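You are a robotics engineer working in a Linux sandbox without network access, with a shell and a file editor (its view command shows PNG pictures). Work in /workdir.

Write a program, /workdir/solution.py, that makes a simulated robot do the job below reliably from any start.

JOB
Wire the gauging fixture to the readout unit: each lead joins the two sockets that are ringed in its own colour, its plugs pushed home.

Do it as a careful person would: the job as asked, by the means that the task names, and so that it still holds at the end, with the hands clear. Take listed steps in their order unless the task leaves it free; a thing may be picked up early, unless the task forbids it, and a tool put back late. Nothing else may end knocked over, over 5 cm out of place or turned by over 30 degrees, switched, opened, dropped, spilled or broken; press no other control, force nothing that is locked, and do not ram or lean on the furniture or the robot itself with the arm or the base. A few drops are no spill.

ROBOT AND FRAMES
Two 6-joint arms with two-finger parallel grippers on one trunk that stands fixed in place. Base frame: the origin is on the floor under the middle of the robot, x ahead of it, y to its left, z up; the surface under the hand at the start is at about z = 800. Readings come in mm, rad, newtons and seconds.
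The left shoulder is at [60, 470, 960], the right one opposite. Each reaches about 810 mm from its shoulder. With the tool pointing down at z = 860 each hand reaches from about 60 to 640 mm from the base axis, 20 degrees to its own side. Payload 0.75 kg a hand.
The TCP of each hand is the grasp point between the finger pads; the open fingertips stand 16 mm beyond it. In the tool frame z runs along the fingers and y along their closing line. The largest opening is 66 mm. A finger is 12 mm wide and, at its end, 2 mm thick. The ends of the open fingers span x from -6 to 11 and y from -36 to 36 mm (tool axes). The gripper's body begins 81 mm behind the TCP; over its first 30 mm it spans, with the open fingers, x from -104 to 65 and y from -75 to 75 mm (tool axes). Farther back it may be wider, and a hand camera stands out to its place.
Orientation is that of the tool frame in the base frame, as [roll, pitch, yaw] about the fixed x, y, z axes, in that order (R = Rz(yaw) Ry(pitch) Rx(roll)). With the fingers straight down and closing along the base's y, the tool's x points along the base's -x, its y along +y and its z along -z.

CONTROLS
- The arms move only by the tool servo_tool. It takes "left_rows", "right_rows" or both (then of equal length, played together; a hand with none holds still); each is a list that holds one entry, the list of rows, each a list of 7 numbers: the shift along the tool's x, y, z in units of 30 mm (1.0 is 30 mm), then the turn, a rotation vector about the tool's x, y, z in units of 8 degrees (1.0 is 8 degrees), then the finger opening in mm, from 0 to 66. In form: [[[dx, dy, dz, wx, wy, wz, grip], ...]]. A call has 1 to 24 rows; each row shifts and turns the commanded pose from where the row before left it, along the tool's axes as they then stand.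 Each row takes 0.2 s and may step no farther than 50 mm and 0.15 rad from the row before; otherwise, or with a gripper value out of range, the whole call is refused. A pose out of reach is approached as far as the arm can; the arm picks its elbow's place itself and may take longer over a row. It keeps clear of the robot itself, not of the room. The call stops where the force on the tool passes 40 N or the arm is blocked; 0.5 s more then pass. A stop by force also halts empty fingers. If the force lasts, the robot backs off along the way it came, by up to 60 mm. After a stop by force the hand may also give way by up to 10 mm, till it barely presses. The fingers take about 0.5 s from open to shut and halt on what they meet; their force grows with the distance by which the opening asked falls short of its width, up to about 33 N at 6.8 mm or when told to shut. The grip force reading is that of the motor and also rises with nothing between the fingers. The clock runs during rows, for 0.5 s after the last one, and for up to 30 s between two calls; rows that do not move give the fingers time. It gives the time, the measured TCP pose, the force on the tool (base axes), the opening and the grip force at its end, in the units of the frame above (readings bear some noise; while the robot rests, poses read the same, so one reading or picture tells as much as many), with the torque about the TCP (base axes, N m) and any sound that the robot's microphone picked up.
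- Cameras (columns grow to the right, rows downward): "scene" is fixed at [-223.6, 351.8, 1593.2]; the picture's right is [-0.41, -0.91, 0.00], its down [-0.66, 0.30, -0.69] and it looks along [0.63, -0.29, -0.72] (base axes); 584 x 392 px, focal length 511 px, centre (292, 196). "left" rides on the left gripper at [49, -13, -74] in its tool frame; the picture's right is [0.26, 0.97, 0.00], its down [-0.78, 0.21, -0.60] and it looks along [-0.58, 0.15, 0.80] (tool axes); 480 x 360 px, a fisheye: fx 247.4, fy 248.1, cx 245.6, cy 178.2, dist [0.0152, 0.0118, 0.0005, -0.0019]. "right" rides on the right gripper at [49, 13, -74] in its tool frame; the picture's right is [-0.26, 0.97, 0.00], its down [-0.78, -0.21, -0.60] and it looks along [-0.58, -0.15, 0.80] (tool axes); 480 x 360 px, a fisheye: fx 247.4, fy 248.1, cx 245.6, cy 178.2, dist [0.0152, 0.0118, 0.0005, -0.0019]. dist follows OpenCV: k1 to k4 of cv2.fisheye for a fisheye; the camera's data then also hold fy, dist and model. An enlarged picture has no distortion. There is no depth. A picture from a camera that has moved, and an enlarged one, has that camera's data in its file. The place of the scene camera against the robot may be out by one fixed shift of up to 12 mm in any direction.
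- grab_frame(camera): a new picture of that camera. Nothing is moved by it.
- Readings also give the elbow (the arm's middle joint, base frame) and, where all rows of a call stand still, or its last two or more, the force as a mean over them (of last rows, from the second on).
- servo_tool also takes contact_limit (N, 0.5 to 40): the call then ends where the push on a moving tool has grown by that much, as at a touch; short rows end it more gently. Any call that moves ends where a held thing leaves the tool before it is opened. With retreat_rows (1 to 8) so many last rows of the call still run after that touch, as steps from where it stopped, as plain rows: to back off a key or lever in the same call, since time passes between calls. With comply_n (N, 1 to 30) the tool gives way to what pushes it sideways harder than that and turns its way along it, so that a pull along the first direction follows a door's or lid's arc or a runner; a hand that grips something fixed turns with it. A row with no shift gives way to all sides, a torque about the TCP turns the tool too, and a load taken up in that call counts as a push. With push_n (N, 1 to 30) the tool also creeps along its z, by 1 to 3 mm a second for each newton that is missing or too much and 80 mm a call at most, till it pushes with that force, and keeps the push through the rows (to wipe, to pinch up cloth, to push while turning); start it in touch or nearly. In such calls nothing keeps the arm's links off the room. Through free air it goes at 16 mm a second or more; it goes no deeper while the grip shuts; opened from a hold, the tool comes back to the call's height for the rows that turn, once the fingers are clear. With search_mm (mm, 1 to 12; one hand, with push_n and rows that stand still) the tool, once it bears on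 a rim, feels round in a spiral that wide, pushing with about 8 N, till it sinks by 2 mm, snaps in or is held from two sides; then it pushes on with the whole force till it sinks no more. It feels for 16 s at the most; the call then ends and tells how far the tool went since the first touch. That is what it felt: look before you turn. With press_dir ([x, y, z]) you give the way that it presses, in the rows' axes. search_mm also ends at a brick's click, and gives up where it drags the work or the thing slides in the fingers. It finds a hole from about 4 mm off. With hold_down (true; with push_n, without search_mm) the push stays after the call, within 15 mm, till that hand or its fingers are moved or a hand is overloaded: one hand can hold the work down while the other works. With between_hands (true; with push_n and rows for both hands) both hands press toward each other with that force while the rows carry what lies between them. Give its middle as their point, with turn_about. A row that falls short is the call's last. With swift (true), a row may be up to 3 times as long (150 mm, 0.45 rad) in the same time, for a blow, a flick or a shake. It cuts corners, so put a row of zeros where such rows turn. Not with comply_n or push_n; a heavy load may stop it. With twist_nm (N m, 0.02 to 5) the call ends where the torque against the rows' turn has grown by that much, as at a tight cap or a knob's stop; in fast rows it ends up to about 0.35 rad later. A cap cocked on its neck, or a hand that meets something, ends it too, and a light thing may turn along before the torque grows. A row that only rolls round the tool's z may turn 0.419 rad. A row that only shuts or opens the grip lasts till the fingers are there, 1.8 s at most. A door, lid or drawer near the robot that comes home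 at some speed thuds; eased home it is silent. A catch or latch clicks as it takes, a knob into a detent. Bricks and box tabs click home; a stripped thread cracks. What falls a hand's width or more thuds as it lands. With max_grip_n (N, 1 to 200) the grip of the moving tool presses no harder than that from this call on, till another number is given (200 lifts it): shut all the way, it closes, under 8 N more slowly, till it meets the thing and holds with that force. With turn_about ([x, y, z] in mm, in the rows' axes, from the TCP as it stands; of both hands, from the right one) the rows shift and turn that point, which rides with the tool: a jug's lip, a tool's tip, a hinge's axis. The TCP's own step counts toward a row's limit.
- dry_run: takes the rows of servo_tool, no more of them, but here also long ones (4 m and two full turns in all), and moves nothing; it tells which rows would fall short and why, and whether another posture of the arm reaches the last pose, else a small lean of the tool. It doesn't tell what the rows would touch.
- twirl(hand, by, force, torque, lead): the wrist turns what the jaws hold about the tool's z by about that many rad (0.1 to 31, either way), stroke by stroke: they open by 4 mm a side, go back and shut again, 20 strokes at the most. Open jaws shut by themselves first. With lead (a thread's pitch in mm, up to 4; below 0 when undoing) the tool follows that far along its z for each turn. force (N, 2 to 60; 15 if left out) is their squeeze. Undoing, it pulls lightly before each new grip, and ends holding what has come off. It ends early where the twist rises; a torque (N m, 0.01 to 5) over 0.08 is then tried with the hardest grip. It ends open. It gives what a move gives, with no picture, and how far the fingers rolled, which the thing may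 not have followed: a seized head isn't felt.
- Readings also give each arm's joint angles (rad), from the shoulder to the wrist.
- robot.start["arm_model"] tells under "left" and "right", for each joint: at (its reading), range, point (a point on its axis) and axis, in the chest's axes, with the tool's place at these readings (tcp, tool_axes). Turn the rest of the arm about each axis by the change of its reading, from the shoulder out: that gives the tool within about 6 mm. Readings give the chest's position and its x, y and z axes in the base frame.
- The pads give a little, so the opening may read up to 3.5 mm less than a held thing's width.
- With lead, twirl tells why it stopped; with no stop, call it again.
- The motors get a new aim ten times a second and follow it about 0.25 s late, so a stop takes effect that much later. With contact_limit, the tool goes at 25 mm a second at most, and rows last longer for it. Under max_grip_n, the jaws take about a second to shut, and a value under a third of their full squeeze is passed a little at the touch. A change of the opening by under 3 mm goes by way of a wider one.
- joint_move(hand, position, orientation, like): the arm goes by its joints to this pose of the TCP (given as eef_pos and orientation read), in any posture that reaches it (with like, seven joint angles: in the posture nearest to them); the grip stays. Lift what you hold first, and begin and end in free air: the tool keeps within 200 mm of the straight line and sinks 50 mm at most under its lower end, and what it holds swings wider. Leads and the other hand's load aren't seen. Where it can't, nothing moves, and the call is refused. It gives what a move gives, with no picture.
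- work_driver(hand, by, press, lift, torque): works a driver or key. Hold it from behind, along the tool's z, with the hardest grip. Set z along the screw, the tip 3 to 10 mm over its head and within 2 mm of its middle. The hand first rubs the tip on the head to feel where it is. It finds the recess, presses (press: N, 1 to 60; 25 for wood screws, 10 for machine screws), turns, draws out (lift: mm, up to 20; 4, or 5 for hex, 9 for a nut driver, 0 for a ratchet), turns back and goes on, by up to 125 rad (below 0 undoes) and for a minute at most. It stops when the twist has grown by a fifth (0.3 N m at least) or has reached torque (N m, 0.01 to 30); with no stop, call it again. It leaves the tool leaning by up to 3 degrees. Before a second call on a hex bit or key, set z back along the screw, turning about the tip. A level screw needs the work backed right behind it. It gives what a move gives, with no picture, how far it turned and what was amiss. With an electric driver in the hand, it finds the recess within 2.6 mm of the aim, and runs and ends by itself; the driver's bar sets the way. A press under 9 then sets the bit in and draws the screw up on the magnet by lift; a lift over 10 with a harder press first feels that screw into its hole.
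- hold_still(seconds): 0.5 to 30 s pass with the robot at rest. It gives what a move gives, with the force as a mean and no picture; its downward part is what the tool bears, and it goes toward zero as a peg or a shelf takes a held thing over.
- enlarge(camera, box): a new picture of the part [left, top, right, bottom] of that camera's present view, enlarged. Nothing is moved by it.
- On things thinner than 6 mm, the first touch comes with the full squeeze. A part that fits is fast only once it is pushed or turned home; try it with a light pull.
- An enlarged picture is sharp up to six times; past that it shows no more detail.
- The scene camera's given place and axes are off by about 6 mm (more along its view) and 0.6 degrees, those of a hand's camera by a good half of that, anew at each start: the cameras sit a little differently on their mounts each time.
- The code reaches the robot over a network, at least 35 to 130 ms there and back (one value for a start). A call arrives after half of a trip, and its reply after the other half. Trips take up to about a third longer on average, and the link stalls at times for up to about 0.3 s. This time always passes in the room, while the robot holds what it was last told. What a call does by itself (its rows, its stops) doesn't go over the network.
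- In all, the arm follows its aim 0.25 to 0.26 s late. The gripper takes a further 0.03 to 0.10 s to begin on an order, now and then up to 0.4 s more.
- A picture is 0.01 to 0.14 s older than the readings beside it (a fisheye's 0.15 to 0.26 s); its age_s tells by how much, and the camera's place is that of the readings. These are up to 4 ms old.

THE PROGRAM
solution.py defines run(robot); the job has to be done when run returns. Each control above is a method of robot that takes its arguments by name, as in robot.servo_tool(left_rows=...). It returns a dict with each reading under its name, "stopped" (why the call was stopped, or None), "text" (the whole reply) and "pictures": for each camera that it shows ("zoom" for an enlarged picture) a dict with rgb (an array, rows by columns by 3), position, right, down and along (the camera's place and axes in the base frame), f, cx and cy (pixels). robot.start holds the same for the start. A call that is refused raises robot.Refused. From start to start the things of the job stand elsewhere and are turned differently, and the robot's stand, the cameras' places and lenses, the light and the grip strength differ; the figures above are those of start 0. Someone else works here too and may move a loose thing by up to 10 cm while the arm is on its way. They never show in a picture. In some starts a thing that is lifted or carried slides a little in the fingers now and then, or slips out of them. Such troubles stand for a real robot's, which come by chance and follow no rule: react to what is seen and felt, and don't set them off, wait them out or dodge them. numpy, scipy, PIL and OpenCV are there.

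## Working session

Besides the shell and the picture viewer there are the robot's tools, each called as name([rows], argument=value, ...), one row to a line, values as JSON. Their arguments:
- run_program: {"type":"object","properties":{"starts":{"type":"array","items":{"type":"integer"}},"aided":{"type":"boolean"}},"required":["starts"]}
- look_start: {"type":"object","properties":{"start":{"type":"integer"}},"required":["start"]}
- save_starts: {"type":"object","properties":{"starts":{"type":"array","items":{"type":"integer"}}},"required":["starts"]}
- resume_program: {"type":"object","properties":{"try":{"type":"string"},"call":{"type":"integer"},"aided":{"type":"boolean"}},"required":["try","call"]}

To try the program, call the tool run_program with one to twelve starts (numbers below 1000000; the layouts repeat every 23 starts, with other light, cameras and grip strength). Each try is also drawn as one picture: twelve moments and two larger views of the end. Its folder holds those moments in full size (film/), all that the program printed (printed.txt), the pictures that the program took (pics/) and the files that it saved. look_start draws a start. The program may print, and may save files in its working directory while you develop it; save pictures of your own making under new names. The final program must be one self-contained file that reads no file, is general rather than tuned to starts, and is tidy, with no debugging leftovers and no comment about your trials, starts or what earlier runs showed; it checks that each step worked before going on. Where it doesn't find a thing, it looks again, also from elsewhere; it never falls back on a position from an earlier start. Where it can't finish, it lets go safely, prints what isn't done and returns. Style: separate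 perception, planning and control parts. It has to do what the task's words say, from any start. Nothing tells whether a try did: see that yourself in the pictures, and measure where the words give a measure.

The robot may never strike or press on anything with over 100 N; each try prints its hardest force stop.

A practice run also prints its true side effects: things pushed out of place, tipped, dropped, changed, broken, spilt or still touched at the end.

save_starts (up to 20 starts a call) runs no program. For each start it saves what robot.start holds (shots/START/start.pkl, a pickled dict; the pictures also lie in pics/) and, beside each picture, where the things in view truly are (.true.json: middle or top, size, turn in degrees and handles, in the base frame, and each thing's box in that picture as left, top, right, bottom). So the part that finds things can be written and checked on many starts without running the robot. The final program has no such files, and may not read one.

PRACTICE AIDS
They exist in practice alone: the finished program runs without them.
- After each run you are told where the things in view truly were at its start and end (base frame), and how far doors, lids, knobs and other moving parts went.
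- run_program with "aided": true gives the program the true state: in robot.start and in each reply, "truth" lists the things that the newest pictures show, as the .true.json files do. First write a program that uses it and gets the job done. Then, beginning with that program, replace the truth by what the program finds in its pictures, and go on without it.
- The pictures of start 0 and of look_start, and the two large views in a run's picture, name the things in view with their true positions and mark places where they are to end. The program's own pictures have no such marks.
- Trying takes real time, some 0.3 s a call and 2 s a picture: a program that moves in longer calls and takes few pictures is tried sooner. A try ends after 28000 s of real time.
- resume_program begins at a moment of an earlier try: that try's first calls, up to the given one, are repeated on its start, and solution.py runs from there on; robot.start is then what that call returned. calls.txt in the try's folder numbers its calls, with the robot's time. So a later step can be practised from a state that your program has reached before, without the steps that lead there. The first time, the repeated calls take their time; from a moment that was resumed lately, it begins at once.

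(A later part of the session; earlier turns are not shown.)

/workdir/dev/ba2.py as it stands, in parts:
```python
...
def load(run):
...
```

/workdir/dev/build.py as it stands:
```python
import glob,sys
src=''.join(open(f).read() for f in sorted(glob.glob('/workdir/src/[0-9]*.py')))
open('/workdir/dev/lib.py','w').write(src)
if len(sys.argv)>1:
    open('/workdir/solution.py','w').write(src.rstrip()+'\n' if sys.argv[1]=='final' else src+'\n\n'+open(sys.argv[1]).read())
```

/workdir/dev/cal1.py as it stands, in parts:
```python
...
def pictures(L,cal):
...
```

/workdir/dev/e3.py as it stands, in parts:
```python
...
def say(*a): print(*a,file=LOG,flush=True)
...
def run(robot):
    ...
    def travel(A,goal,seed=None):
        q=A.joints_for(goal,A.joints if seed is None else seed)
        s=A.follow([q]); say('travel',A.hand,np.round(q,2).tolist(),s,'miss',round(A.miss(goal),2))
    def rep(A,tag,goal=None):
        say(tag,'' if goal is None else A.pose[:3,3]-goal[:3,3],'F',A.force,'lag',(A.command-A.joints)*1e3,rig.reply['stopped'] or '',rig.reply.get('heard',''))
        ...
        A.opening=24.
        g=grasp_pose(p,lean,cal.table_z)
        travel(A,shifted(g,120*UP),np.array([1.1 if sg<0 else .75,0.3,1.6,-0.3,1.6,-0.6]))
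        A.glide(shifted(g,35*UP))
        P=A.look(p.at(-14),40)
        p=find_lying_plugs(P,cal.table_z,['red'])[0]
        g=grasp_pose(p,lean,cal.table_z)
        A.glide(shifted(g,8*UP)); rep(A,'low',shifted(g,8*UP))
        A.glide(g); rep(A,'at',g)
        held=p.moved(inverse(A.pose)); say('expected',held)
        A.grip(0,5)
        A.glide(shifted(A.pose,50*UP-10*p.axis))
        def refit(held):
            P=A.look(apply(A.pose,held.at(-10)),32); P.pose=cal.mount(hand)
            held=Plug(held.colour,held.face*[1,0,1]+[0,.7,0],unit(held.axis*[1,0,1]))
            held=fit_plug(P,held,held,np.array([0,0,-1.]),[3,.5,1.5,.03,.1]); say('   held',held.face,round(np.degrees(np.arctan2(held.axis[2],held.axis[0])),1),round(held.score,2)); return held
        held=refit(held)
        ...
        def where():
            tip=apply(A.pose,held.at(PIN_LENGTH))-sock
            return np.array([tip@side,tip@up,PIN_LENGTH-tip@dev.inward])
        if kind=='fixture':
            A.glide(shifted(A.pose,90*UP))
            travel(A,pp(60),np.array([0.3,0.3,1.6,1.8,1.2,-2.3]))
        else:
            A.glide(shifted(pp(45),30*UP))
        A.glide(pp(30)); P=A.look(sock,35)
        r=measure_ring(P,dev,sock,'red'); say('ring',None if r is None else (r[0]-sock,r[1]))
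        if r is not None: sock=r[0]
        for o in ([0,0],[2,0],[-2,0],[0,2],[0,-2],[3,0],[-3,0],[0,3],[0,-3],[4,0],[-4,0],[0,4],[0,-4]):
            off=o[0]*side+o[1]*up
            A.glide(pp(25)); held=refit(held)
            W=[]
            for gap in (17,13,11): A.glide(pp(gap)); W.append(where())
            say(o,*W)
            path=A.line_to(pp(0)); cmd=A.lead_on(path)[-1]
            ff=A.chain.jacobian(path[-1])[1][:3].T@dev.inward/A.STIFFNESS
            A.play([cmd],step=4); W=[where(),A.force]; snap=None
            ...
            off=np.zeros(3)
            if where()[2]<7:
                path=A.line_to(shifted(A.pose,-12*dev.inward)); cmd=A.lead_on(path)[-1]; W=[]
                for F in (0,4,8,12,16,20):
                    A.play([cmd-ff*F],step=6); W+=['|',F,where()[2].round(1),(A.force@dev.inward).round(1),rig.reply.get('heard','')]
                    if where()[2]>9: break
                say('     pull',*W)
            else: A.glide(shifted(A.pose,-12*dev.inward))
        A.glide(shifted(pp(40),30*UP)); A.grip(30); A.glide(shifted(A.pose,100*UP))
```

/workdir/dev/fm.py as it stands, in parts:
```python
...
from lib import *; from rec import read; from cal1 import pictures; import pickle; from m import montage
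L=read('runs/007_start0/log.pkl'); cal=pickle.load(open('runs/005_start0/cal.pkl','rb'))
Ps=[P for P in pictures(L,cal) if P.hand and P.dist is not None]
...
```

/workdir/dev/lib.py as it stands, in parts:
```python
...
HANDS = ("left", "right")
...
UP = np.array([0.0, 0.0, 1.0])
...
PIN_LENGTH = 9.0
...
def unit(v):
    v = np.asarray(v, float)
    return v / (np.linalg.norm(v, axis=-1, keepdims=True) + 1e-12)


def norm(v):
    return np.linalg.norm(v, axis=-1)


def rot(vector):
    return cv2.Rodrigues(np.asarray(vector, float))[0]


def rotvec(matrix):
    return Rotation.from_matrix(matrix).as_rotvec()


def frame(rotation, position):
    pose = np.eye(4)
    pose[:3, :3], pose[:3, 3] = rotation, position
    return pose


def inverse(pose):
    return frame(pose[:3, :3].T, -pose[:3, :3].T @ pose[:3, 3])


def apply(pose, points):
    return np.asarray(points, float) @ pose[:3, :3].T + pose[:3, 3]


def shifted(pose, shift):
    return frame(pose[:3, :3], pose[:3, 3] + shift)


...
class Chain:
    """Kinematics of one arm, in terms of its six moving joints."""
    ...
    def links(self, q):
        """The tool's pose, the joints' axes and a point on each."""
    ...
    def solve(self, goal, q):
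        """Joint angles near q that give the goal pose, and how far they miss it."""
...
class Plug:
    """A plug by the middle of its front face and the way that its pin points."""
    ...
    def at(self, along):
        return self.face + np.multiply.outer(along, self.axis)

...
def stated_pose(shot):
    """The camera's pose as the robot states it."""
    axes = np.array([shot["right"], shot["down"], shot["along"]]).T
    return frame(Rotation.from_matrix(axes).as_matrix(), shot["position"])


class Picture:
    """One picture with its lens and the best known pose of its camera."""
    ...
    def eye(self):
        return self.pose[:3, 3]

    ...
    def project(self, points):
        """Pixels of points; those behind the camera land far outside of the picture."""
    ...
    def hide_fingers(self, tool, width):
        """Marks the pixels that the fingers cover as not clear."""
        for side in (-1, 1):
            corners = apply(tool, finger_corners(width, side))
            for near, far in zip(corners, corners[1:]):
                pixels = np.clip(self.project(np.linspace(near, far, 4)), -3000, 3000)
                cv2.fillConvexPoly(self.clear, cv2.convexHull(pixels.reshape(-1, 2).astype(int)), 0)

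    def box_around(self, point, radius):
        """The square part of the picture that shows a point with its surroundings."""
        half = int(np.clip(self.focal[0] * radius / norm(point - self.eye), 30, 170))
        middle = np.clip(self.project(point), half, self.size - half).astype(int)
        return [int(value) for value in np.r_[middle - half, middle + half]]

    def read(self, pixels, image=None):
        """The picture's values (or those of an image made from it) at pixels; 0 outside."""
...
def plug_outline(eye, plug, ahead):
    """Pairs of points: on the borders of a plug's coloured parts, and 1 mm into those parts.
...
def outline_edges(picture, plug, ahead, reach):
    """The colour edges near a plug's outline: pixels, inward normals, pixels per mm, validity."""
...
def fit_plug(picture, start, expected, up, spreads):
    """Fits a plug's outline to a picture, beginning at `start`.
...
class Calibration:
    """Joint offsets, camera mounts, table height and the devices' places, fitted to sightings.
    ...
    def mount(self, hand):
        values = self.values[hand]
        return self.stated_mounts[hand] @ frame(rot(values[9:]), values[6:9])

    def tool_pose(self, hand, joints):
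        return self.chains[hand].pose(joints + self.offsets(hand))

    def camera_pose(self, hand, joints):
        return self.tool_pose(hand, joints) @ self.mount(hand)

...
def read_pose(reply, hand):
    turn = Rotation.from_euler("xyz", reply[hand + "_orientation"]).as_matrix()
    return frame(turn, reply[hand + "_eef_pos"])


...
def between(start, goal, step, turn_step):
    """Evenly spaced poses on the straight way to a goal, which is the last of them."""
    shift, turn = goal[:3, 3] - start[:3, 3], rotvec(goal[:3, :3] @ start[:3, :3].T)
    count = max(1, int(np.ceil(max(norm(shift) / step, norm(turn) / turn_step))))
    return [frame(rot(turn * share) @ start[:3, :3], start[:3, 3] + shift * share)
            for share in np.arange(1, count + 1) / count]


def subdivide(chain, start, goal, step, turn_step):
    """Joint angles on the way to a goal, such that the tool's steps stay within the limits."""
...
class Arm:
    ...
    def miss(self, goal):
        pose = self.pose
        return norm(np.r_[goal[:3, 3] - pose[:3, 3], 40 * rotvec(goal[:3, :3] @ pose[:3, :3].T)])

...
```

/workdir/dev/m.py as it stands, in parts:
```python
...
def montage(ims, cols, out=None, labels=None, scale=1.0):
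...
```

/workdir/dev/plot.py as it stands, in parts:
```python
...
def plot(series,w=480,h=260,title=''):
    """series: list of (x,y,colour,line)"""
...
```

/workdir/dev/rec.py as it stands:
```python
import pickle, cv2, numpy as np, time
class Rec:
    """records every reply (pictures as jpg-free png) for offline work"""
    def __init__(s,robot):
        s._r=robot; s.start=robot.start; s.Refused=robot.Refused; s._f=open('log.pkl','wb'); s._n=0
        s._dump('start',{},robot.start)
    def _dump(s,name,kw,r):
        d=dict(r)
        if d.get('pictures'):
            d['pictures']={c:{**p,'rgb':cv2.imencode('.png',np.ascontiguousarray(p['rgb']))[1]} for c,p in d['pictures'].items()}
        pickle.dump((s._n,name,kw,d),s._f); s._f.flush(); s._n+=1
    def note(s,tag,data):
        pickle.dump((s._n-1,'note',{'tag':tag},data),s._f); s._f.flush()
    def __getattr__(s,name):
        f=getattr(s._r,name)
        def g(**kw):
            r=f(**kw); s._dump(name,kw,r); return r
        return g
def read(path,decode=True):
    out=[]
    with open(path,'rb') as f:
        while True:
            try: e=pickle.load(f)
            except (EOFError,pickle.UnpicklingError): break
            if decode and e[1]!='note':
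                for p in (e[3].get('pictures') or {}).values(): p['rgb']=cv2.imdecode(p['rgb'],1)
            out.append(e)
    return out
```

View /workdir/view/a.png

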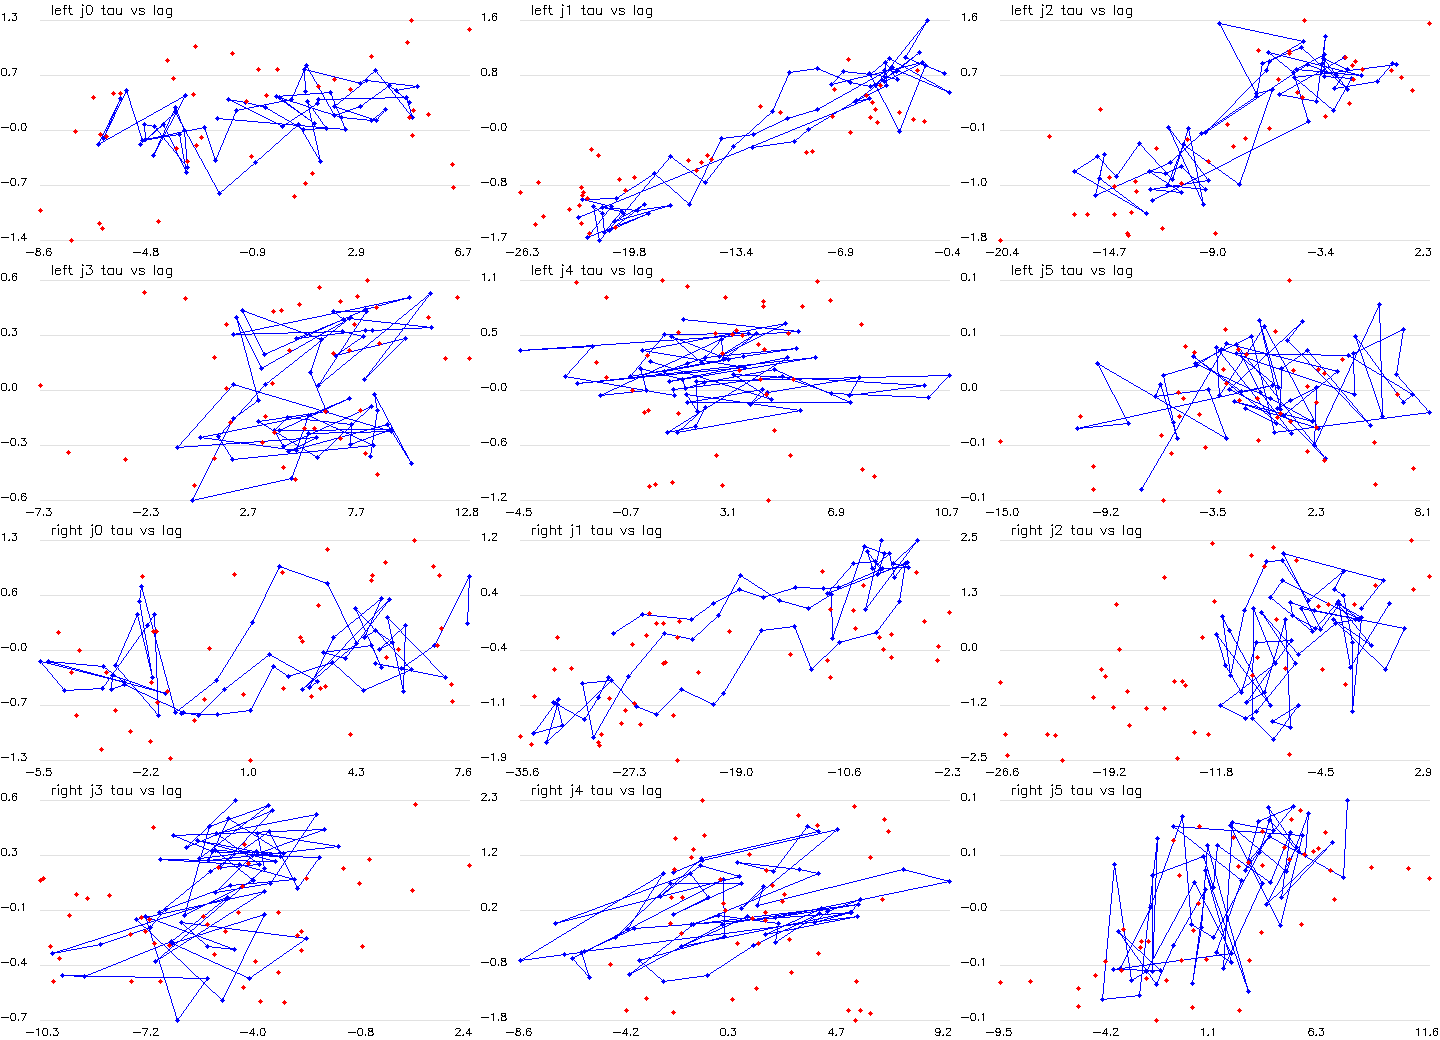

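```bash
cd /workdir; cat > dev/lagdata.py <<'E'
import sys; sys.path.insert(0,'/workdir/dev')
from lib import *; from rec import read
def commands(path):
    """(hand,name,q_cmd,q,q_before,q_cmd of last-but-one moving row, t, reply,kw) for calls with a known command"""
    L=read(path,False); ch={h:Chain(L[0][3],h) for h in HANDS}
    T={};out=[];last={h:ch[h].home for h in HANDS}
    for n,name,kw,d in L[1:]:
        if name=='joint_move':
            h=kw['hand']; T[h]=frame(Rotation.from_euler('xyz',kw['orientation']).as_matrix(),kw['position']); prev=None
        elif name=='servo_tool':
            h='left' if 'left_rows' in kw else 'right'; prev=None
            if h in T:
                for r in kw[h+'_rows'][0]:
                    if np.abs(r[:6]).max()>1e-6: prev=T[h]
                    T[h]=T[h]@frame(rot(np.array(r[3:6])*np.radians(8)),np.array(r[:3])*30)
            if d['stopped'] or 'push_n' in kw: T.pop(h,None)
        else: continue
        q=ch[h].solve(read_pose(d,h),np.array(d[h+'_joint angles'])[Chain.JOINTS])[0]
        if h in T: out.append(dict(hand=h,name=name,qc=ch[h].solve(T[h],q)[0],q=q,before=last[h],prev=None if prev is None else ch[h].solve(prev,q)[0],t=d['t'],chain=ch[h],d=d,n=n))
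        last[h]=q
    return out
E
python - <<'E'
import sys; sys.path.insert(0,'/workdir/dev')
from lagdata import *; from plot import plot; from m import montage
np.set_printoptions(precision=2,suppress=True,linewidth=220)
ims=[]
O=commands('runs/005_start0/log.pkl')+commands('runs/005_start23/log.pkl'); O2=commands('runs/009_start0/log.pkl')
def feats(o):
    pose,axes,pts=o['chain'].links(o['q'])
    P=[pts[2],pts[4],pose[:3,3],pose[:3,3]+100*pose[:3,0]]; first=[2,3,6,6]
    return np.array([[ (np.cross(axes[j],p-pts[j])[2] if j<f else 0) for p,f in zip(P,first)] for j in range(6)])
for j in range(6):
    o=[x for x in O if abs(x['q'][j]-x['before'][j])>0.02]
    F=np.array([feats(x)[j] for x in o]); s=np.sign([x['q'][j]-x['before'][j] for x in o]); y=np.array([x['qc'][j]-x['q'][j] for x in o])*1e3
    A=np.c_[F/100,s]; c=np.linalg.lstsq(A,y,rcond=1e-3)[0]; g=F/100@c[:4]
    A2=np.c_[g,s,s*abs(g)]; c2=np.linalg.lstsq(A2,y,rcond=None)[0]
    print(j,len(o),c,c2,(y-A2@c2).std())
    if j in(0,5): g=np.array([x['q'][j]-x['before'][j] for x in o])*100
    ims.append(plot([(g[s>0],y[s>0],(255,0,0),0),(g[s<0],y[s<0],(0,0,255),0)],title='j%d'%j))
montage(ims,3,'view/a.png')
E
```

```text
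0 182 [0.   0.   0.   0.   3.04] [0.   3.04 0.  ] 2.5643240695514145
1 176 [ 2.76  1.34  1.75 -0.19 11.67] [1.06 4.68 0.46] 1.856044484991787
2 182 [0.   2.31 0.38 0.68 9.3 ] [ 1.    9.57 -0.03] 3.193501350287736
3 177 [ 0.    0.    6.03 -1.7   4.93] [0.98 4.71 0.1 ] 11.874107900355735
4 186 [ 0.    0.    4.   -1.22  2.97] [0.96 2.55 0.24] 3.507418215753029
5 183 [ 0.   -0.   -0.    0.68  6.86] [ 1.28  7.25 -1.92] 11.799720421204688
```

View /workdir/view/a.png

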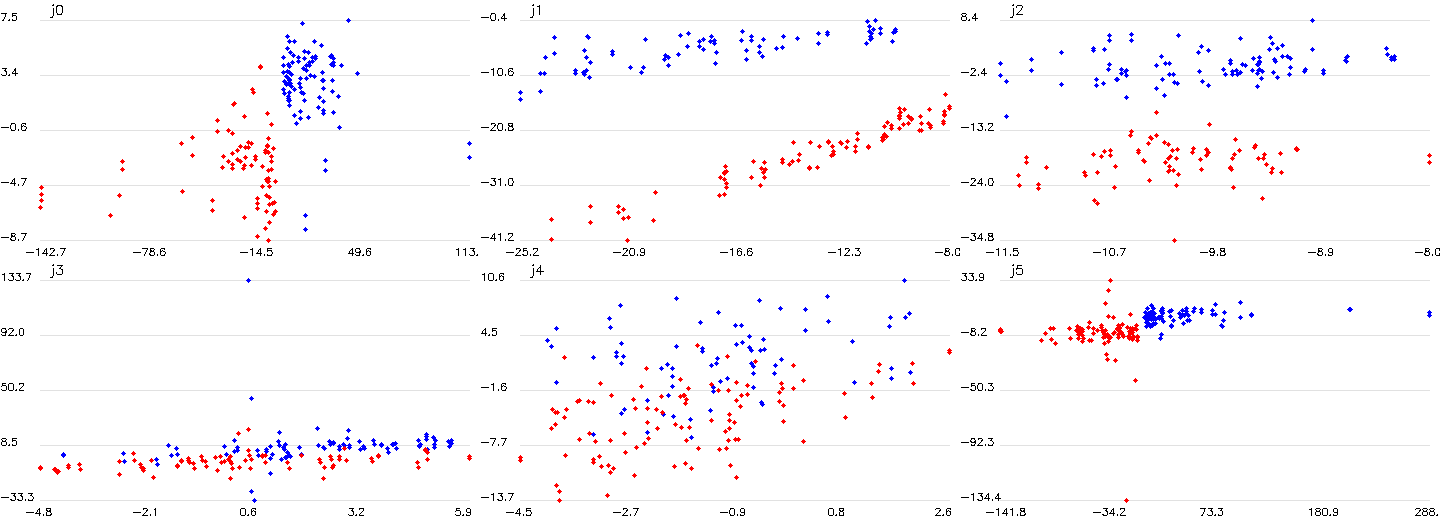

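```bash
cd /workdir; cat > dev/ed.py <<'E'
def sub(path,a,b):
    path='/workdir/src/'+path; s=open(path).read(); assert s.count(a)==1,(path,a,s.count(a)); open(path,'w').write(s.replace(a,b))
def span(path,a,b,new):
    path='/workdir/src/'+path; s=open(path).read(); i=s.index(a); j=s.index(b,i) if b else len(s); open(path,'w').write(s[:i]+new+s[j:])
E
cat > src/50_control.py <<'E'
# ======================================================================================
# Control
# ======================================================================================

class Arm:
    """Moves one soft arm accurately and takes pictures with its camera.

    A joint comes to rest short of its command: it sags under weight and sticks by friction.
    Each command therefore leads by the expected lag, and by the spring of any force to exert.
    """

    ROW_SHIFT, ROW_TURN, ROW_COUNT = 30.0, np.radians(8), 24
    STIFFNESS = np.array([105, 215, 200, 48, 80, 10]) * 1e3
    FRICTION = np.array([3.5, 4.5, 7.5, 2.5, 1.5, 4.0]) * 1e-3
    FRICTION_PER_SAG = np.array([0, 0.46, 0, 0, 0, 0])
    ELBOW_WEIGHT, WRIST_WEIGHT, HAND_WEIGHT = 6.0, 2.8, 3.3
    FINE_JOINTS = ([3, 4], [2, 3, 4], [0, 3, 4], [0, 2, 3, 4], [0, 1, 2, 3, 4, 5])

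    def __init__(self, rig, hand):
        self.rig, self.hand, self.chain = rig, hand, rig.calibration.chains[hand]
        self.opening = self.width
        self.bias, self.spring = np.zeros(6), np.zeros(6)
        self.command = self.joints + self.lag(self.joints, 0)

    @property
    def width(self):
        return self.rig.reply[self.hand + "_width"]

    @property
    def joints(self):
        rough = np.array(self.rig.reply[self.hand + "_joint angles"])[Chain.JOINTS]
        return self.chain.solve(read_pose(self.rig.reply, self.hand), rough)[0]

    @property
    def pose(self):
        return self.rig.calibration.tool_pose(self.hand, self.joints)

    @property
    def force(self):
        reply = self.rig.reply
        return np.array(reply.get(self.hand + "_mean force", reply[self.hand + "_force"]))

    def joints_for(self, goal, near):
        offsets = self.rig.calibration.offsets(self.hand)
        return self.chain.solve(goal, near + offsets)[0] - offsets

    def lag(self, joints, ways):
        """How far the command must lead joints that arrive going these ways (-1, 0 or 1)."""
        pose, axes, points = self.chain.links(joints)
        weights = ((self.ELBOW_WEIGHT, points[2], 2), (self.WRIST_WEIGHT, points[4], 3),
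                   (self.HAND_WEIGHT, pose[:3, 3], 5))
        sag = sum(weight * np.cross(axes, place - points)[:, 2] * (np.arange(6) < bearers)
                  for weight, place, bearers in weights) / self.STIFFNESS
        return sag + self.bias + ways * (self.FRICTION + self.FRICTION_PER_SAG * np.abs(sag))

    def play(self, commands, step=45.0, rest=2, **options):
        """Commands a series of joint angles; tells why it was stopped, if it was."""
        path = [self.command]
        for command in commands:
            path += list(subdivide(self.chain, path[-1], command, step, 0.14))
        path += [path[-1]] * rest
        poses = [self.chain.pose(q) for q in path]
        steps = [inverse(a) @ b for a, b in zip(poses, poses[1:])]
        rows = [[*(s[:3, 3] / self.ROW_SHIFT), *(rotvec(s[:3, :3]) / self.ROW_TURN), self.opening]
                for s in steps]
        for first in range(0, len(rows), self.ROW_COUNT):
            part = np.array(rows[first:first + self.ROW_COUNT])
            stopped = self.rig.call("servo_tool", **{self.hand + "_rows": [part.tolist()]}, **options)
            if stopped:
                self.command, self.spring = self.joints + self.lag(self.joints, 0), np.zeros(6)
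                return stopped
            self.command = path[first + len(part)]
        return None

    def follow(self, path, step=45.0, force=None, **options):
        """Follows a path of joint angles, freely or exerting a force on what the tool touches."""
        before = last = self.joints
        lead, ways, commands = self.command - self.spring - before, np.zeros(6), []
        self.spring = np.zeros(6)
        if force is not None:
            self.spring = self.chain.jacobian(path[-1])[1][:3].T @ force / self.STIFFNESS
        for joints in path:
            moves = np.abs(joints - last) > 1e-3
            ways, last = np.where(moves, np.sign(joints - last), ways), np.where(moves, joints, last)
            commands.append(joints + np.where(ways, self.lag(joints, ways), lead) + self.spring)
        stopped = self.play(commands, step, **options)
        if not stopped and force is None:
            trust = np.clip(np.abs(path[-1] - before) / 0.01, 0, 1) * 0.5
            self.bias = np.clip(self.bias + trust * (path[-1] - self.joints), -0.04, 0.04)
        return stopped

    def path_through(self, poses):
        path = [self.joints]
        for pose in poses:
            path.append(self.joints_for(pose, path[-1]))
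        return path[1:]

    def glide(self, goal, step=25.0, **options):
        """Goes along a straight line."""
        return self.follow(self.path_through(between(self.pose, goal, 20.0, 0.1)), step, **options)

    def settle(self, goal, point, weights, tolerance=1.0, tries=4, force=None):
        """Brings a point of the tool to its goal, with the joints that stick least.

        `weights` is a matrix that scales the point's error by how much each direction matters.
        """
        for attempt in range(tries + 1):
            pose, jacobian = self.pose, self.chain.jacobian(self.joints)[1]
            error = np.r_[weights @ (apply(goal, point) - apply(pose, point)),
                          20 * rotvec(goal[:3, :3] @ pose[:3, :3].T)]
            if norm(error) <= tolerance or attempt == tries:
                return norm(error)
            lever = np.cross(jacobian[3:].T, pose[:3, :3] @ point).T
            slopes = np.vstack([weights @ (jacobian[:3] + lever), 20 * jacobian[3:]])
            for free in self.FINE_JOINTS:
                change = np.zeros(6)
                change[free] = np.linalg.lstsq(slopes[:, free], error, rcond=None)[0]
                if norm(slopes @ change - error) < 0.7 * tolerance:
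                    break
            if self.follow([self.joints + change], force=force, rest=1):
                return np.inf

    def grip(self, opening, rows=3):
        self.opening = float(opening)
        return self.play([], rest=rows)

    def look(self, at=None, radius=None):
        """The camera's whole view, or an enlarged one of the surroundings of a point."""
        calibration = self.rig.calibration
        if at is None:
            reply = self.rig.robot.grab_frame(camera=self.hand)
        else:
            lens = Picture(self.rig.robot.start["pictures"][self.hand],
                           calibration.camera_pose(self.hand, self.joints))
            reply = self.rig.robot.enlarge(camera=self.hand, box=lens.box_around(at, radius))
        shot = next(iter(reply["pictures"].values()))
        tool = stated_pose(shot) @ inverse(calibration.stated_mounts[self.hand])
        joints = self.chain.solve(tool, self.joints)[0]
        picture = Picture(shot, calibration.camera_pose(self.hand, joints), self.hand, joints)
        picture.hide_fingers(calibration.tool_pose(self.hand, joints), self.width)
        return picture


class Rig:
    """The robot with its latest readings, its calibration and its arms."""

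    def __init__(self, robot):
        self.robot, self.reply = robot, robot.start
        self.calibration = Calibration(robot.start)
        self.arms = {hand: Arm(self, hand) for hand in HANDS}

    def call(self, control, **arguments):
        self.reply = getattr(self.robot, control)(**arguments)
        return self.reply["stopped"]


E
python - <<'E'
s=open('/workdir/dev/e3.py').read()
s=s.replace(",'miss',round(A.miss(goal),2))",",A.pose[:3,3]-goal[:3,3])")
s=s.replace("A.glide(g); rep(A,'at',g)","A.glide(g); rep(A,'at',g); say(A.settle(g,np.array([0,0,15.]),np.diag([.5,.5,1]))); rep(A,'at',g)")
a=s.index("        for o in ([0,0]"); b=s.index("        A.glide(shifted(pp(40),30*UP)); A.grip(30)")
s=s[:a]+'''        Wt=np.eye(3)-0.7*np.outer(dev.inward,dev.inward)
        for o in ([0,0],[0,0],[2,0],[-2,0],[0,2],[0,-2],[3.5,0],[-3.5,0],[0,3.5],[0,-3.5]):
            off=o[0]*side+o[1]*up
            A.glide(pp(25)); W=[where()]; held=refit(held); t=rig.reply['t']
            A.glide(pp(12.5)); W.append(where())
            for k in range(3):
                e=A.settle(pp(11.5),held.at(PIN_LENGTH),Wt,tries=1); W.append(where())
                if e<=1: break
            say(o,*W); W=[]
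            F=5*dev.inward
            A.glide(pp(9),step=4,force=F,rest=1); W+=[where(),A.force]
            aim=np.zeros(3)
            for r in (0,2,3,4,5,6):
                if where()[2]<7.7: break
                err=apply(pp(9),held.at(9.))-apply(A.pose,held.at(9.)); aim+=0.5*(err-dev.inward*(err@dev.inward))
                ring=[shifted(pp(9),aim+r*(np.cos(a)*side+np.sin(a)*up)) for a in np.arange(9 if r else 0)*np.pi/4]+[shifted(pp(9),aim)]
                A.follow(A.path_through(ring),force=F,rest=1); W+=['r%d'%r,where()]
            say('    ',*W); W=[]
            if where()[2]<7.7:
                for F in (8,12,16):
                    if where()[2]<1: break
                    s=A.glide(shifted(A.pose,dev.inward*where()[2]),step=4,force=F*dev.inward,rest=1); W+=['|',F,where(),rig.reply.get('heard',''),s or '']
                    if 'heard' in rig.reply or s: break
                say('    ',*W,A.force,round(rig.reply['t']-t,1)); W=[]
                for F in (0.1,4,8,12,16,20):
                    A.glide(shifted(A.pose,-10*dev.inward),step=6,force=-F*dev.inward); W+=['|',F,where()[2].round(1),rig.reply.get('heard','')]
                    if where()[2]>9: break
            else: A.glide(shifted(A.pose,-12*dev.inward),force=np.zeros(3))
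            off=np.zeros(3)
'''+s[b:]
open('/workdir/dev/e5.py','w').write(s)
E
python dev/build.py dev/e5.py
```

```text
(no output)
```

run_program(starts=[0], aided=true)

```text
start 0: the program ran to its end; ended at 379 s after 245 calls; force stops 0; side effects: none; picture: runs/013_start0/film.png
truly, at the start (base frame, mm): green lead middle [251.0, 151.0, 802.0]; green plug middle [247.0, 400.0, 806.0], turned 0.0 degrees; green plug middle [248.0, -97.0, 806.0], turned -180.0 degrees; red lead middle [295.0, 120.0, 803.0]; red plug middle [292.0, 364.0, 806.0], turned 0.0 degrees; red plug middle [292.0, -124.0, 806.0], turned 180.0 degrees; blue lead middle [325.0, 120.0, 803.0]; blue plug middle [321.0, 369.0, 806.0], turned 0.0 degrees; blue plug middle [321.0, -129.0, 806.0], turned 180.0 degrees; yellow lead middle [364.0, 147.0, 803.0]; yellow plug middle [357.0, 390.0, 806.0], turned 1.0 degrees; yellow plug middle [364.0, -97.0, 806.0], turned -179.0 degrees; dial arm middle [588.0, 316.0, 925.0], turned to -0.0 degrees (shut 0.0, open 100.0); drill bush middle [334.0, -240.0, 815.0], turned -90.0 degrees; drill bush middle [370.0, -240.0, 815.0], turned -90.0 degrees; drill bush middle [406.0, -240.0, 815.0], turned -90.0 degrees
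truly, at the end (base frame, mm): green lead middle [251.0, 151.0, 802.0]; green plug middle [247.0, 400.0, 806.0], turned 0.0 degrees; green plug middle [248.0, -97.0, 806.0], turned -180.0 degrees; red lead middle [396.0, 162.0, 840.0]; red plug middle [441.0, 358.0, 822.0], turned -49.0 degrees; red plug middle [342.0, -67.0, 807.0], turned 176.0 degrees; blue lead middle [326.0, 120.0, 803.0]; blue plug middle [321.0, 369.0, 806.0], turned 0.0 degrees; blue plug middle [321.0, -128.0, 806.0], turned 179.0 degrees; yellow lead middle [364.0, 147.0, 802.0]; yellow plug middle [357.0, 390.0, 806.0], turned 1.0 degrees; yellow plug middle [364.0, -97.0, 807.0], turned 179.0 degrees; dial arm middle [588.0, 316.0, 925.0], turned to -0.0 degrees (shut 0.0, open 100.0); shaft blank middle [274.0, -480.0, 819.0], turned 90.0 degrees; bush plate middle [338.0, -480.0, 806.0], turned -88.0 degrees; vee block middle [332.0, -685.0, 815.0], turned -12.0 degrees
truly, parts that move: dial arm turns from 0 (shut) to 100 (open) degrees: -0 at the start, -0 to -0 on the way, -0 at the end; right bench drawer slides from 0 (shut) to 340 (open) mm: 0 at the start, 0 to 0 on the way, 0 at the end
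```

```bash
cd /workdir; cat runs/013_start0/my.txt | cut -c1-250
```

```text
travel right [1.1, 0.61, 1.18, -0.2, 1.84, -0.47] None [-0.9 -0.6 -1. ]
low [-1.  -0.4 -1.2] F [0.6 1.8 2.1] lag [ -5.5 -10.9  -1.9  -5.5   0.7   3.6]  
at [ 0.1 -0.4 -0.7] F [0.4 1.8 2.8] lag [ -4.7 -10.2  -3.2  -4.3   3.1   0.9]  
0.7315583259156767
at [ 0.1 -0.4 -0.7] F [0.4 1.8 2.8] lag [ -4.7 -10.2  -3.2  -4.3   3.1   0.9]  
expected Plug(colour='red', face=array([17.9,  0.1, 20.2]), axis=array([ 0.9, -0. ,  0.5]), score=np.float32(0.94192904))
   held [16.9  0.7 20.3] 33.6 0.9
ring (array([-0. , -0.4,  0.7]), np.float64(0.18507345398826258))
   held [16.8  1.  20.2] 34.2 0.88
[0, 0] [-0.5  1.1 24.5] [ 0.6 -0.4 12.1] [ 0.6 -0.4 12.1]
     [ 0.6 -0.7  8.1] [-7.4 -7.6  0.1] r0 [ 0.6 -0.6  8. ] r2 [ 0.7 -0.7  6.8]
     | 8 [ 0.2 -0.7  1.1] snap  [-13.6 -10.9   3. ] 8.6
   held [16.3  0.5 22. ] 34.3 0.79
[0, 0] [-1.1  1.4 23.8] [ 0.7  0.  10.8] [ 0.7  0.  10.8]
     [ 0.6 -0.5  9. ] [-6.1 -7.1  0.5] r0 [ 0.6 -0.6  8.9] r2 [ 0.2 -1.7  7.4]
     | 8 [-0.  -1.8  4.5]   | 12 [-0.1 -1.6  0.6] snap  [-14.4  -9.2   1. ] 9.9
   held [15.7  0.4 23.1] 35.5 0.82
[2, 0] [ 1.  -0.  26.3] [ 2.7 -0.6 12.7] [ 1.3  0.1 11.5]
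     [ 1.4 -0.2  9.4] [-7.3 -8.2  1.3] r0 [1.1 0.2 9.4] r2 [2.7 0.2 9.2] r3 [ 0.3 -2.   8.4] r4 [ 0.2 -1.7  8.8] r5 [ 0.9 -0.2  8.8] r6 [0.8 0.2 9.8]
   held [14.7  0.2 24.7] 39.5 0.76
[-2, 0] [-1.2 -1.2 25.2] [-1.8 -0.5 13.6] [-1.8 -0.5 13.6]
     [-3.   1.7  9. ] [ -8.9 -10.2   1.3] r0 [-3.2  0.8  8.8] r2 [-0.  -2.3  7.3]
     | 8 [-0.2 -2.8  1.3]   | 12 [-0.2 -2.5 -0.2] snap  [-15.7 -10.3   2.6] 10.2
   held [14.3  0.  26.2] 38.8 0.85
[0, 2] [-1.7  4.1 24.5] [ 0.   2.1 11.7] [ 0.   2.1 11.7]
     [-0.6  2.6  8.6] [-8.  -8.9  2.2] r0 [-0.6  2.6  8.7] r2 [1.8 2.7 8.6] r3 [0.5 2.4 8.6] r4 [1.9 1.3 8.7] r5 [ 0.5 -2.7  8.5] r6 [ 0.  -0.   5.4]
     | 8 [-0.3 -0.4  4.1]   | 12 [-0.4 -0.5  3.8]   | 16 [-0.5 -0.3  2.6]   [-20.  -10.    1.3] 22.7
   held [12.7 -0.8 28.7] 43.8 0.88
[0, -2] [-0.9 -1.3 24.7] [-0.5 -1.8 11.9] [-0.5 -1.8 11.9]
     [ 2.1 -3.9  7.6] [-2.5  1.7  0.9]
     | 8 [-1.2 -3.9  3.8]   | 12 [-1.2 -3.7  2.5]   | 16 [-1.2 -3.8  0.7]   [-13.3  -6.   -0.4] 7.7
   held [12.2 -0.3 29.2] 45.0 0.88
[3.5, 0] [ 4.9  0.6 26.2] [ 5.3 -0.1 13.7] [ 1.5  1.6 12.3] [ 3.3  0.3 12.7]
     [ 5.7 -0.6  7.6] [-8.4 -9.6  4.2]
     | 8 [ 2.5 -1.9  7.2]   | 12 [-0.1 -3.7  3.1]   | 16 [-0.2 -4.  -1.1] snap  [-14.2  -4.7  -0.1] 9.5
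   held [11.8 -0.2 29.4] 47.0 0.91
[-3.5, 0] [-3.2 -0.8 24.3] [-2.6 -0.9 11.7] [-3.3 -1.5 10.6] [-3.2  0.4  9.1]
     [-2.7  0.   8. ] [-0.7  4.5 -5. ] r0 [-2.1  0.4  8.1] r2 [-4.1  0.1  7.7] r3 [-3.1 -0.3  7.5]
     | 8 [-4.4 -1.   7. ]   | 12 [-5.1 -1.3  7. ]   | 16 [-5.3 -1.5  6.8]   [-25.4 -14.9   6.8] 16.4
   held [12.  -0.5 29.4] 45.2 0.94
[0, 3.5] [ 0.2  3.6 24.1] [ 0.4  2.6 12.5] [-1.5  2.8 11.7] [ 0.8  3.7 11.1]
     [0.1 3.1 7.7] [-1.8  5.4 -3.9]
     | 8 [-3.1  2.2  7.2]   | 12 [-5.3  1.2  7.1]   | 16 [-5.8  1.1  6.8]   [-24.8 -15.    4.8] 9.8
   held [11.8 -0.5 29.9] 44.6 0.94
[0, -3.5] [-1.2 -3.5 24.5] [ 0.  -4.  11.8] [ 0.  -4.  11.8]
     [-0.6 -4.   6.7] [-5.4 -5.8 -0.1]
     | 8 [-0.9 -4.3  2.5]   | 12 [-1.  -4.1  1.7]   | 16 [-0.8 -4.4 -1.6] snap  [-14.9  -7.    0.1] 7.4
travel left [0.75, 0.0, 2.09, -0.38, 1.48, -0.7] None [0.2 1.9 1.2]
low [ 1.  -0.7 -0.3] F [-3.8  2.8  1.8] lag [  0.5  -6.1 -13.1  -5.2   4.4   9.5]  
at [-0.   0.4  0.2] F [ 0.8 -0.   2.6] lag [ 7.  -4.2 -3.  -3.5  3.5  3.7]  
0.2875836127961036
at [-0.   0.4  0.2] F [ 0.8 -0.   2.6] lag [ 7.  -4.2 -3.  -3.5  3.5  3.7]  
expected Plug(colour='red', face=array([17.5,  0.1, 20.9]), axis=array([0.9, 0. , 0.5]), score=np.float32(0.8672426))
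   held [16.6  1.2 20.3] 32.2 0.66
travel left [-0.01, 0.05, 2.23, 1.35, 0.96, -2.07] None [-1.1 -2.3  0.4]
ring (array([-0.6,  1.4,  0. ]), np.float64(0.1844364247910051))
   held [17.   1.3 19.4] 29.4 0.54
[0, 0] [ 0.2 -1.  25.2] [ 0.6 -1.  13. ] [-0.2  0.9 11.2]
     [0.3 1.1 7.3] [ 2.9 -0.8  4.5]
     | 8 [0.3 1.1 0.7] snap  [ 2.4 -2.2  7.4] 5.3
   held [17.   1.5 19.7] 28.8 0.56
[0, 0] [ 1.5  0.7 25.5] [-0.5 -0.1 11.7] [-0.5 -0.1 11.7]
     [-1.2  0.   8.5] [-4.2  1.3  6.7] r0 [0.2 1.  7.8] r2 [0.2 0.9 6.7]
     | 8 [0.5 0.8 0.1] snap  [-1.5  0.1 10.3] 8.4
   held [16.6  1.8 20. ] 30.7 0.63
[2, 0] [ 1.6 -0.6 26.5] [ 4.3  0.9 14. ] [ 2.1  1.3 11.2] [ 3.  -0.5 13.2] [ 1.3 -1.1 12.9]
     [1.1 0.1 6.8] [ 2.6 -0.5  6.3]
     | 8 [1.2 0.3 0.2] snap  [ 2.2  0.  12.1] 7.6
   held [16.5  1.4 20.4] 32.4 0.56
[-2, 0] [-0.3  0.7 25.2] [-2.5  0.9 11.3] [-2.4  0.8 11.5]
     [-2.6  0.4  9.2] [-6.3  2.3  7.6] r0 [-2.3 -0.3  9.1] r2 [0.1 1.1 7.5]
     | 8 [0.3 1.  0.3] snap  [ 3.8 -2.   8.8] 9.5
   held [15.1  0.4 22.9] 35.1 0.65
[0, 2] [ 0.3  0.9 26.8] [ 1.3  2.8 12.6] [-1.2  0.8 12.6] [ 0.7  2.2 11.2]
     [0.4 1.7 8.9] [ 1.1 -0.3  6.6] r0 [-0.1  1.7  8.9] r2 [-1.3  2.6  8.8] r3 [-0.8 -0.   8.6] r4 [-0.3  1.1  8.7] r5 [-0.6  2.9  8.5] r6 [-1.3  1.   8.2]
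   held [16.  -0.  22.2] 25.1 0.82
[0, -2] [ 0.5 -1.5 25.8] [-2.1 -2.4 11.7] [-0.7 -2.   9. ] [-0.6 -1.8  8.1] [ 0.3 -2.9 11.7]
     [-0.7 -1.5  6.1] [ 3.4 -2.8  4.8]
     | 8 [-0.9 -1.8 -0.8] snap  [ 1.6 -3.5 10. ] 8.1
   held [16.1  0.4 20.7] 27.6 0.68
[3.5, 0] [ 3.8 -0.3 25.7] [ 4.5  0.9 12.1] [ 3.6 -1.  12.9] [ 3.8 -0.1 11.3]
     [3.9 0.1 9. ] [2.7 1.1 7.5] r0 [3.9 0.1 9. ] r2 [0.  0.1 5.1]
     | 8 [-0.2  0.1  0.1] snap  [ 1.7 -1.3  9.9] 10.8
   held [16.2  1.2 20.6] 29.8 0.68
[-3.5, 0] [-3.  -0.9 25.9] [-5.4  0.5 11.9] [-4.2  0.8 10.5] [-2.4 -0.2 11.1] [-3.8  0.2 10.4]
     [-4.3 -0.1  8.7] [-6.4  1.5  8.3] r0 [-4.2 -0.4  8.6] r2 [-3.5 -0.9  9. ] r3 [-3.6 -0.7  9. ] r4 [-0.3  0.5  8. ] r5 [0.1 2.6 5. ]
     | 8 [ 0.1  2.2 -0.2] snap  [ 3.2  1.6 11.8] 19.8
   held [15.9  1.1 20.5] 31.6 0.56
[0, 3.5] [-2.   3.6 24.2] [ 1.4  3.6 12.2] [-0.2  4.1 11.3]
     [0.1 2.8 7.4] [ 3.2 -0.3  5.8]
     | 8 [0.3 2.4 0.2] snap  [-1.   1.7 14.5] 5.5
   held [15.4  1.2 21. ] 34.8 0.59
[0, -3.5] [ 0.4 -3.6 25.8] [ 0.4 -3.  13.7] [ 0.4 -3.  13.7]
     [ 1.3 -3.5  9.2] [-0.4  2.  10.8] r0 [ 1.2 -3.5  9.3] r2 [-0.  -4.9  9. ] r3 [ 0.5 -1.2  5.2]
     | 8 [ 0.5 -1.6  0.5] snap  [-0.6  2.9 15.9] 11.7
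```

```bash
cd /workdir; cat > dev/ih.py <<'E'
import sys; sys.path.insert(0,'/workdir/dev')
from lib import *; from rec import read; from cal1 import pictures; import pickle; from m import montage
np.set_printoptions(precision=1,suppress=True,linewidth=200)
L=read('runs/013_start0/log.pkl'); cal=pickle.load(open('runs/005_start0/cal.pkl','rb'))
Ps=[P for P in pictures(L,cal) if P.width<14]; ims=[]
for P in [Ps[k] for k in(0,3,6,11,12,14,17,18,19)]:
    P.pose=cal.mount(P.hand); ax=np.array([np.cos(.54),0,np.sin(.54)]); h=Plug('red',np.array([16.8,.7,20.5]),ax)
    if P.hand=='right' and len(ims)>=2: h=Plug('red',np.array([13,.7,27.]),unit([1,0,.9]))
    h=fit_plug(P,h,h,np.array([0,0,-1.]),[3,.5,1.5,.03,.1])
    im=cv2.resize(P.rgb[...,::-1],None,fx=2,fy=2,interpolation=cv2.INTER_CUBIC)
    ahead=(P.eye-h.face)@h.axis
    e,n,sc,v=outline_edges(P,h,ahead,.7); o=P.project(plug_outline(P.eye,h,ahead)[0])
    for a,b,ok in zip(e,o,v):
        cv2.circle(im,tuple((b*2+.5).astype(int)),2,(0,255,0),-1); cv2.circle(im,tuple((a*2+.5).astype(int)),2,(255,255,0) if ok else (255,0,255),-1)
    c=(P.project(h.at(-13))*2).astype(int); im=im[max(c[1]-330,0):c[1]+330,c[0]-190:c[0]+190].copy()
    cv2.putText(im,'%s %s %.1f'%(P.hand,h.face,np.degrees(np.arctan2(h.axis[2],h.axis[0]))),(5,20),0,.55,(0,255,255),2); ims.append(im)
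montage(ims,5,'view/a.png')
E
python dev/ih.py
```

```text
(no output)
```

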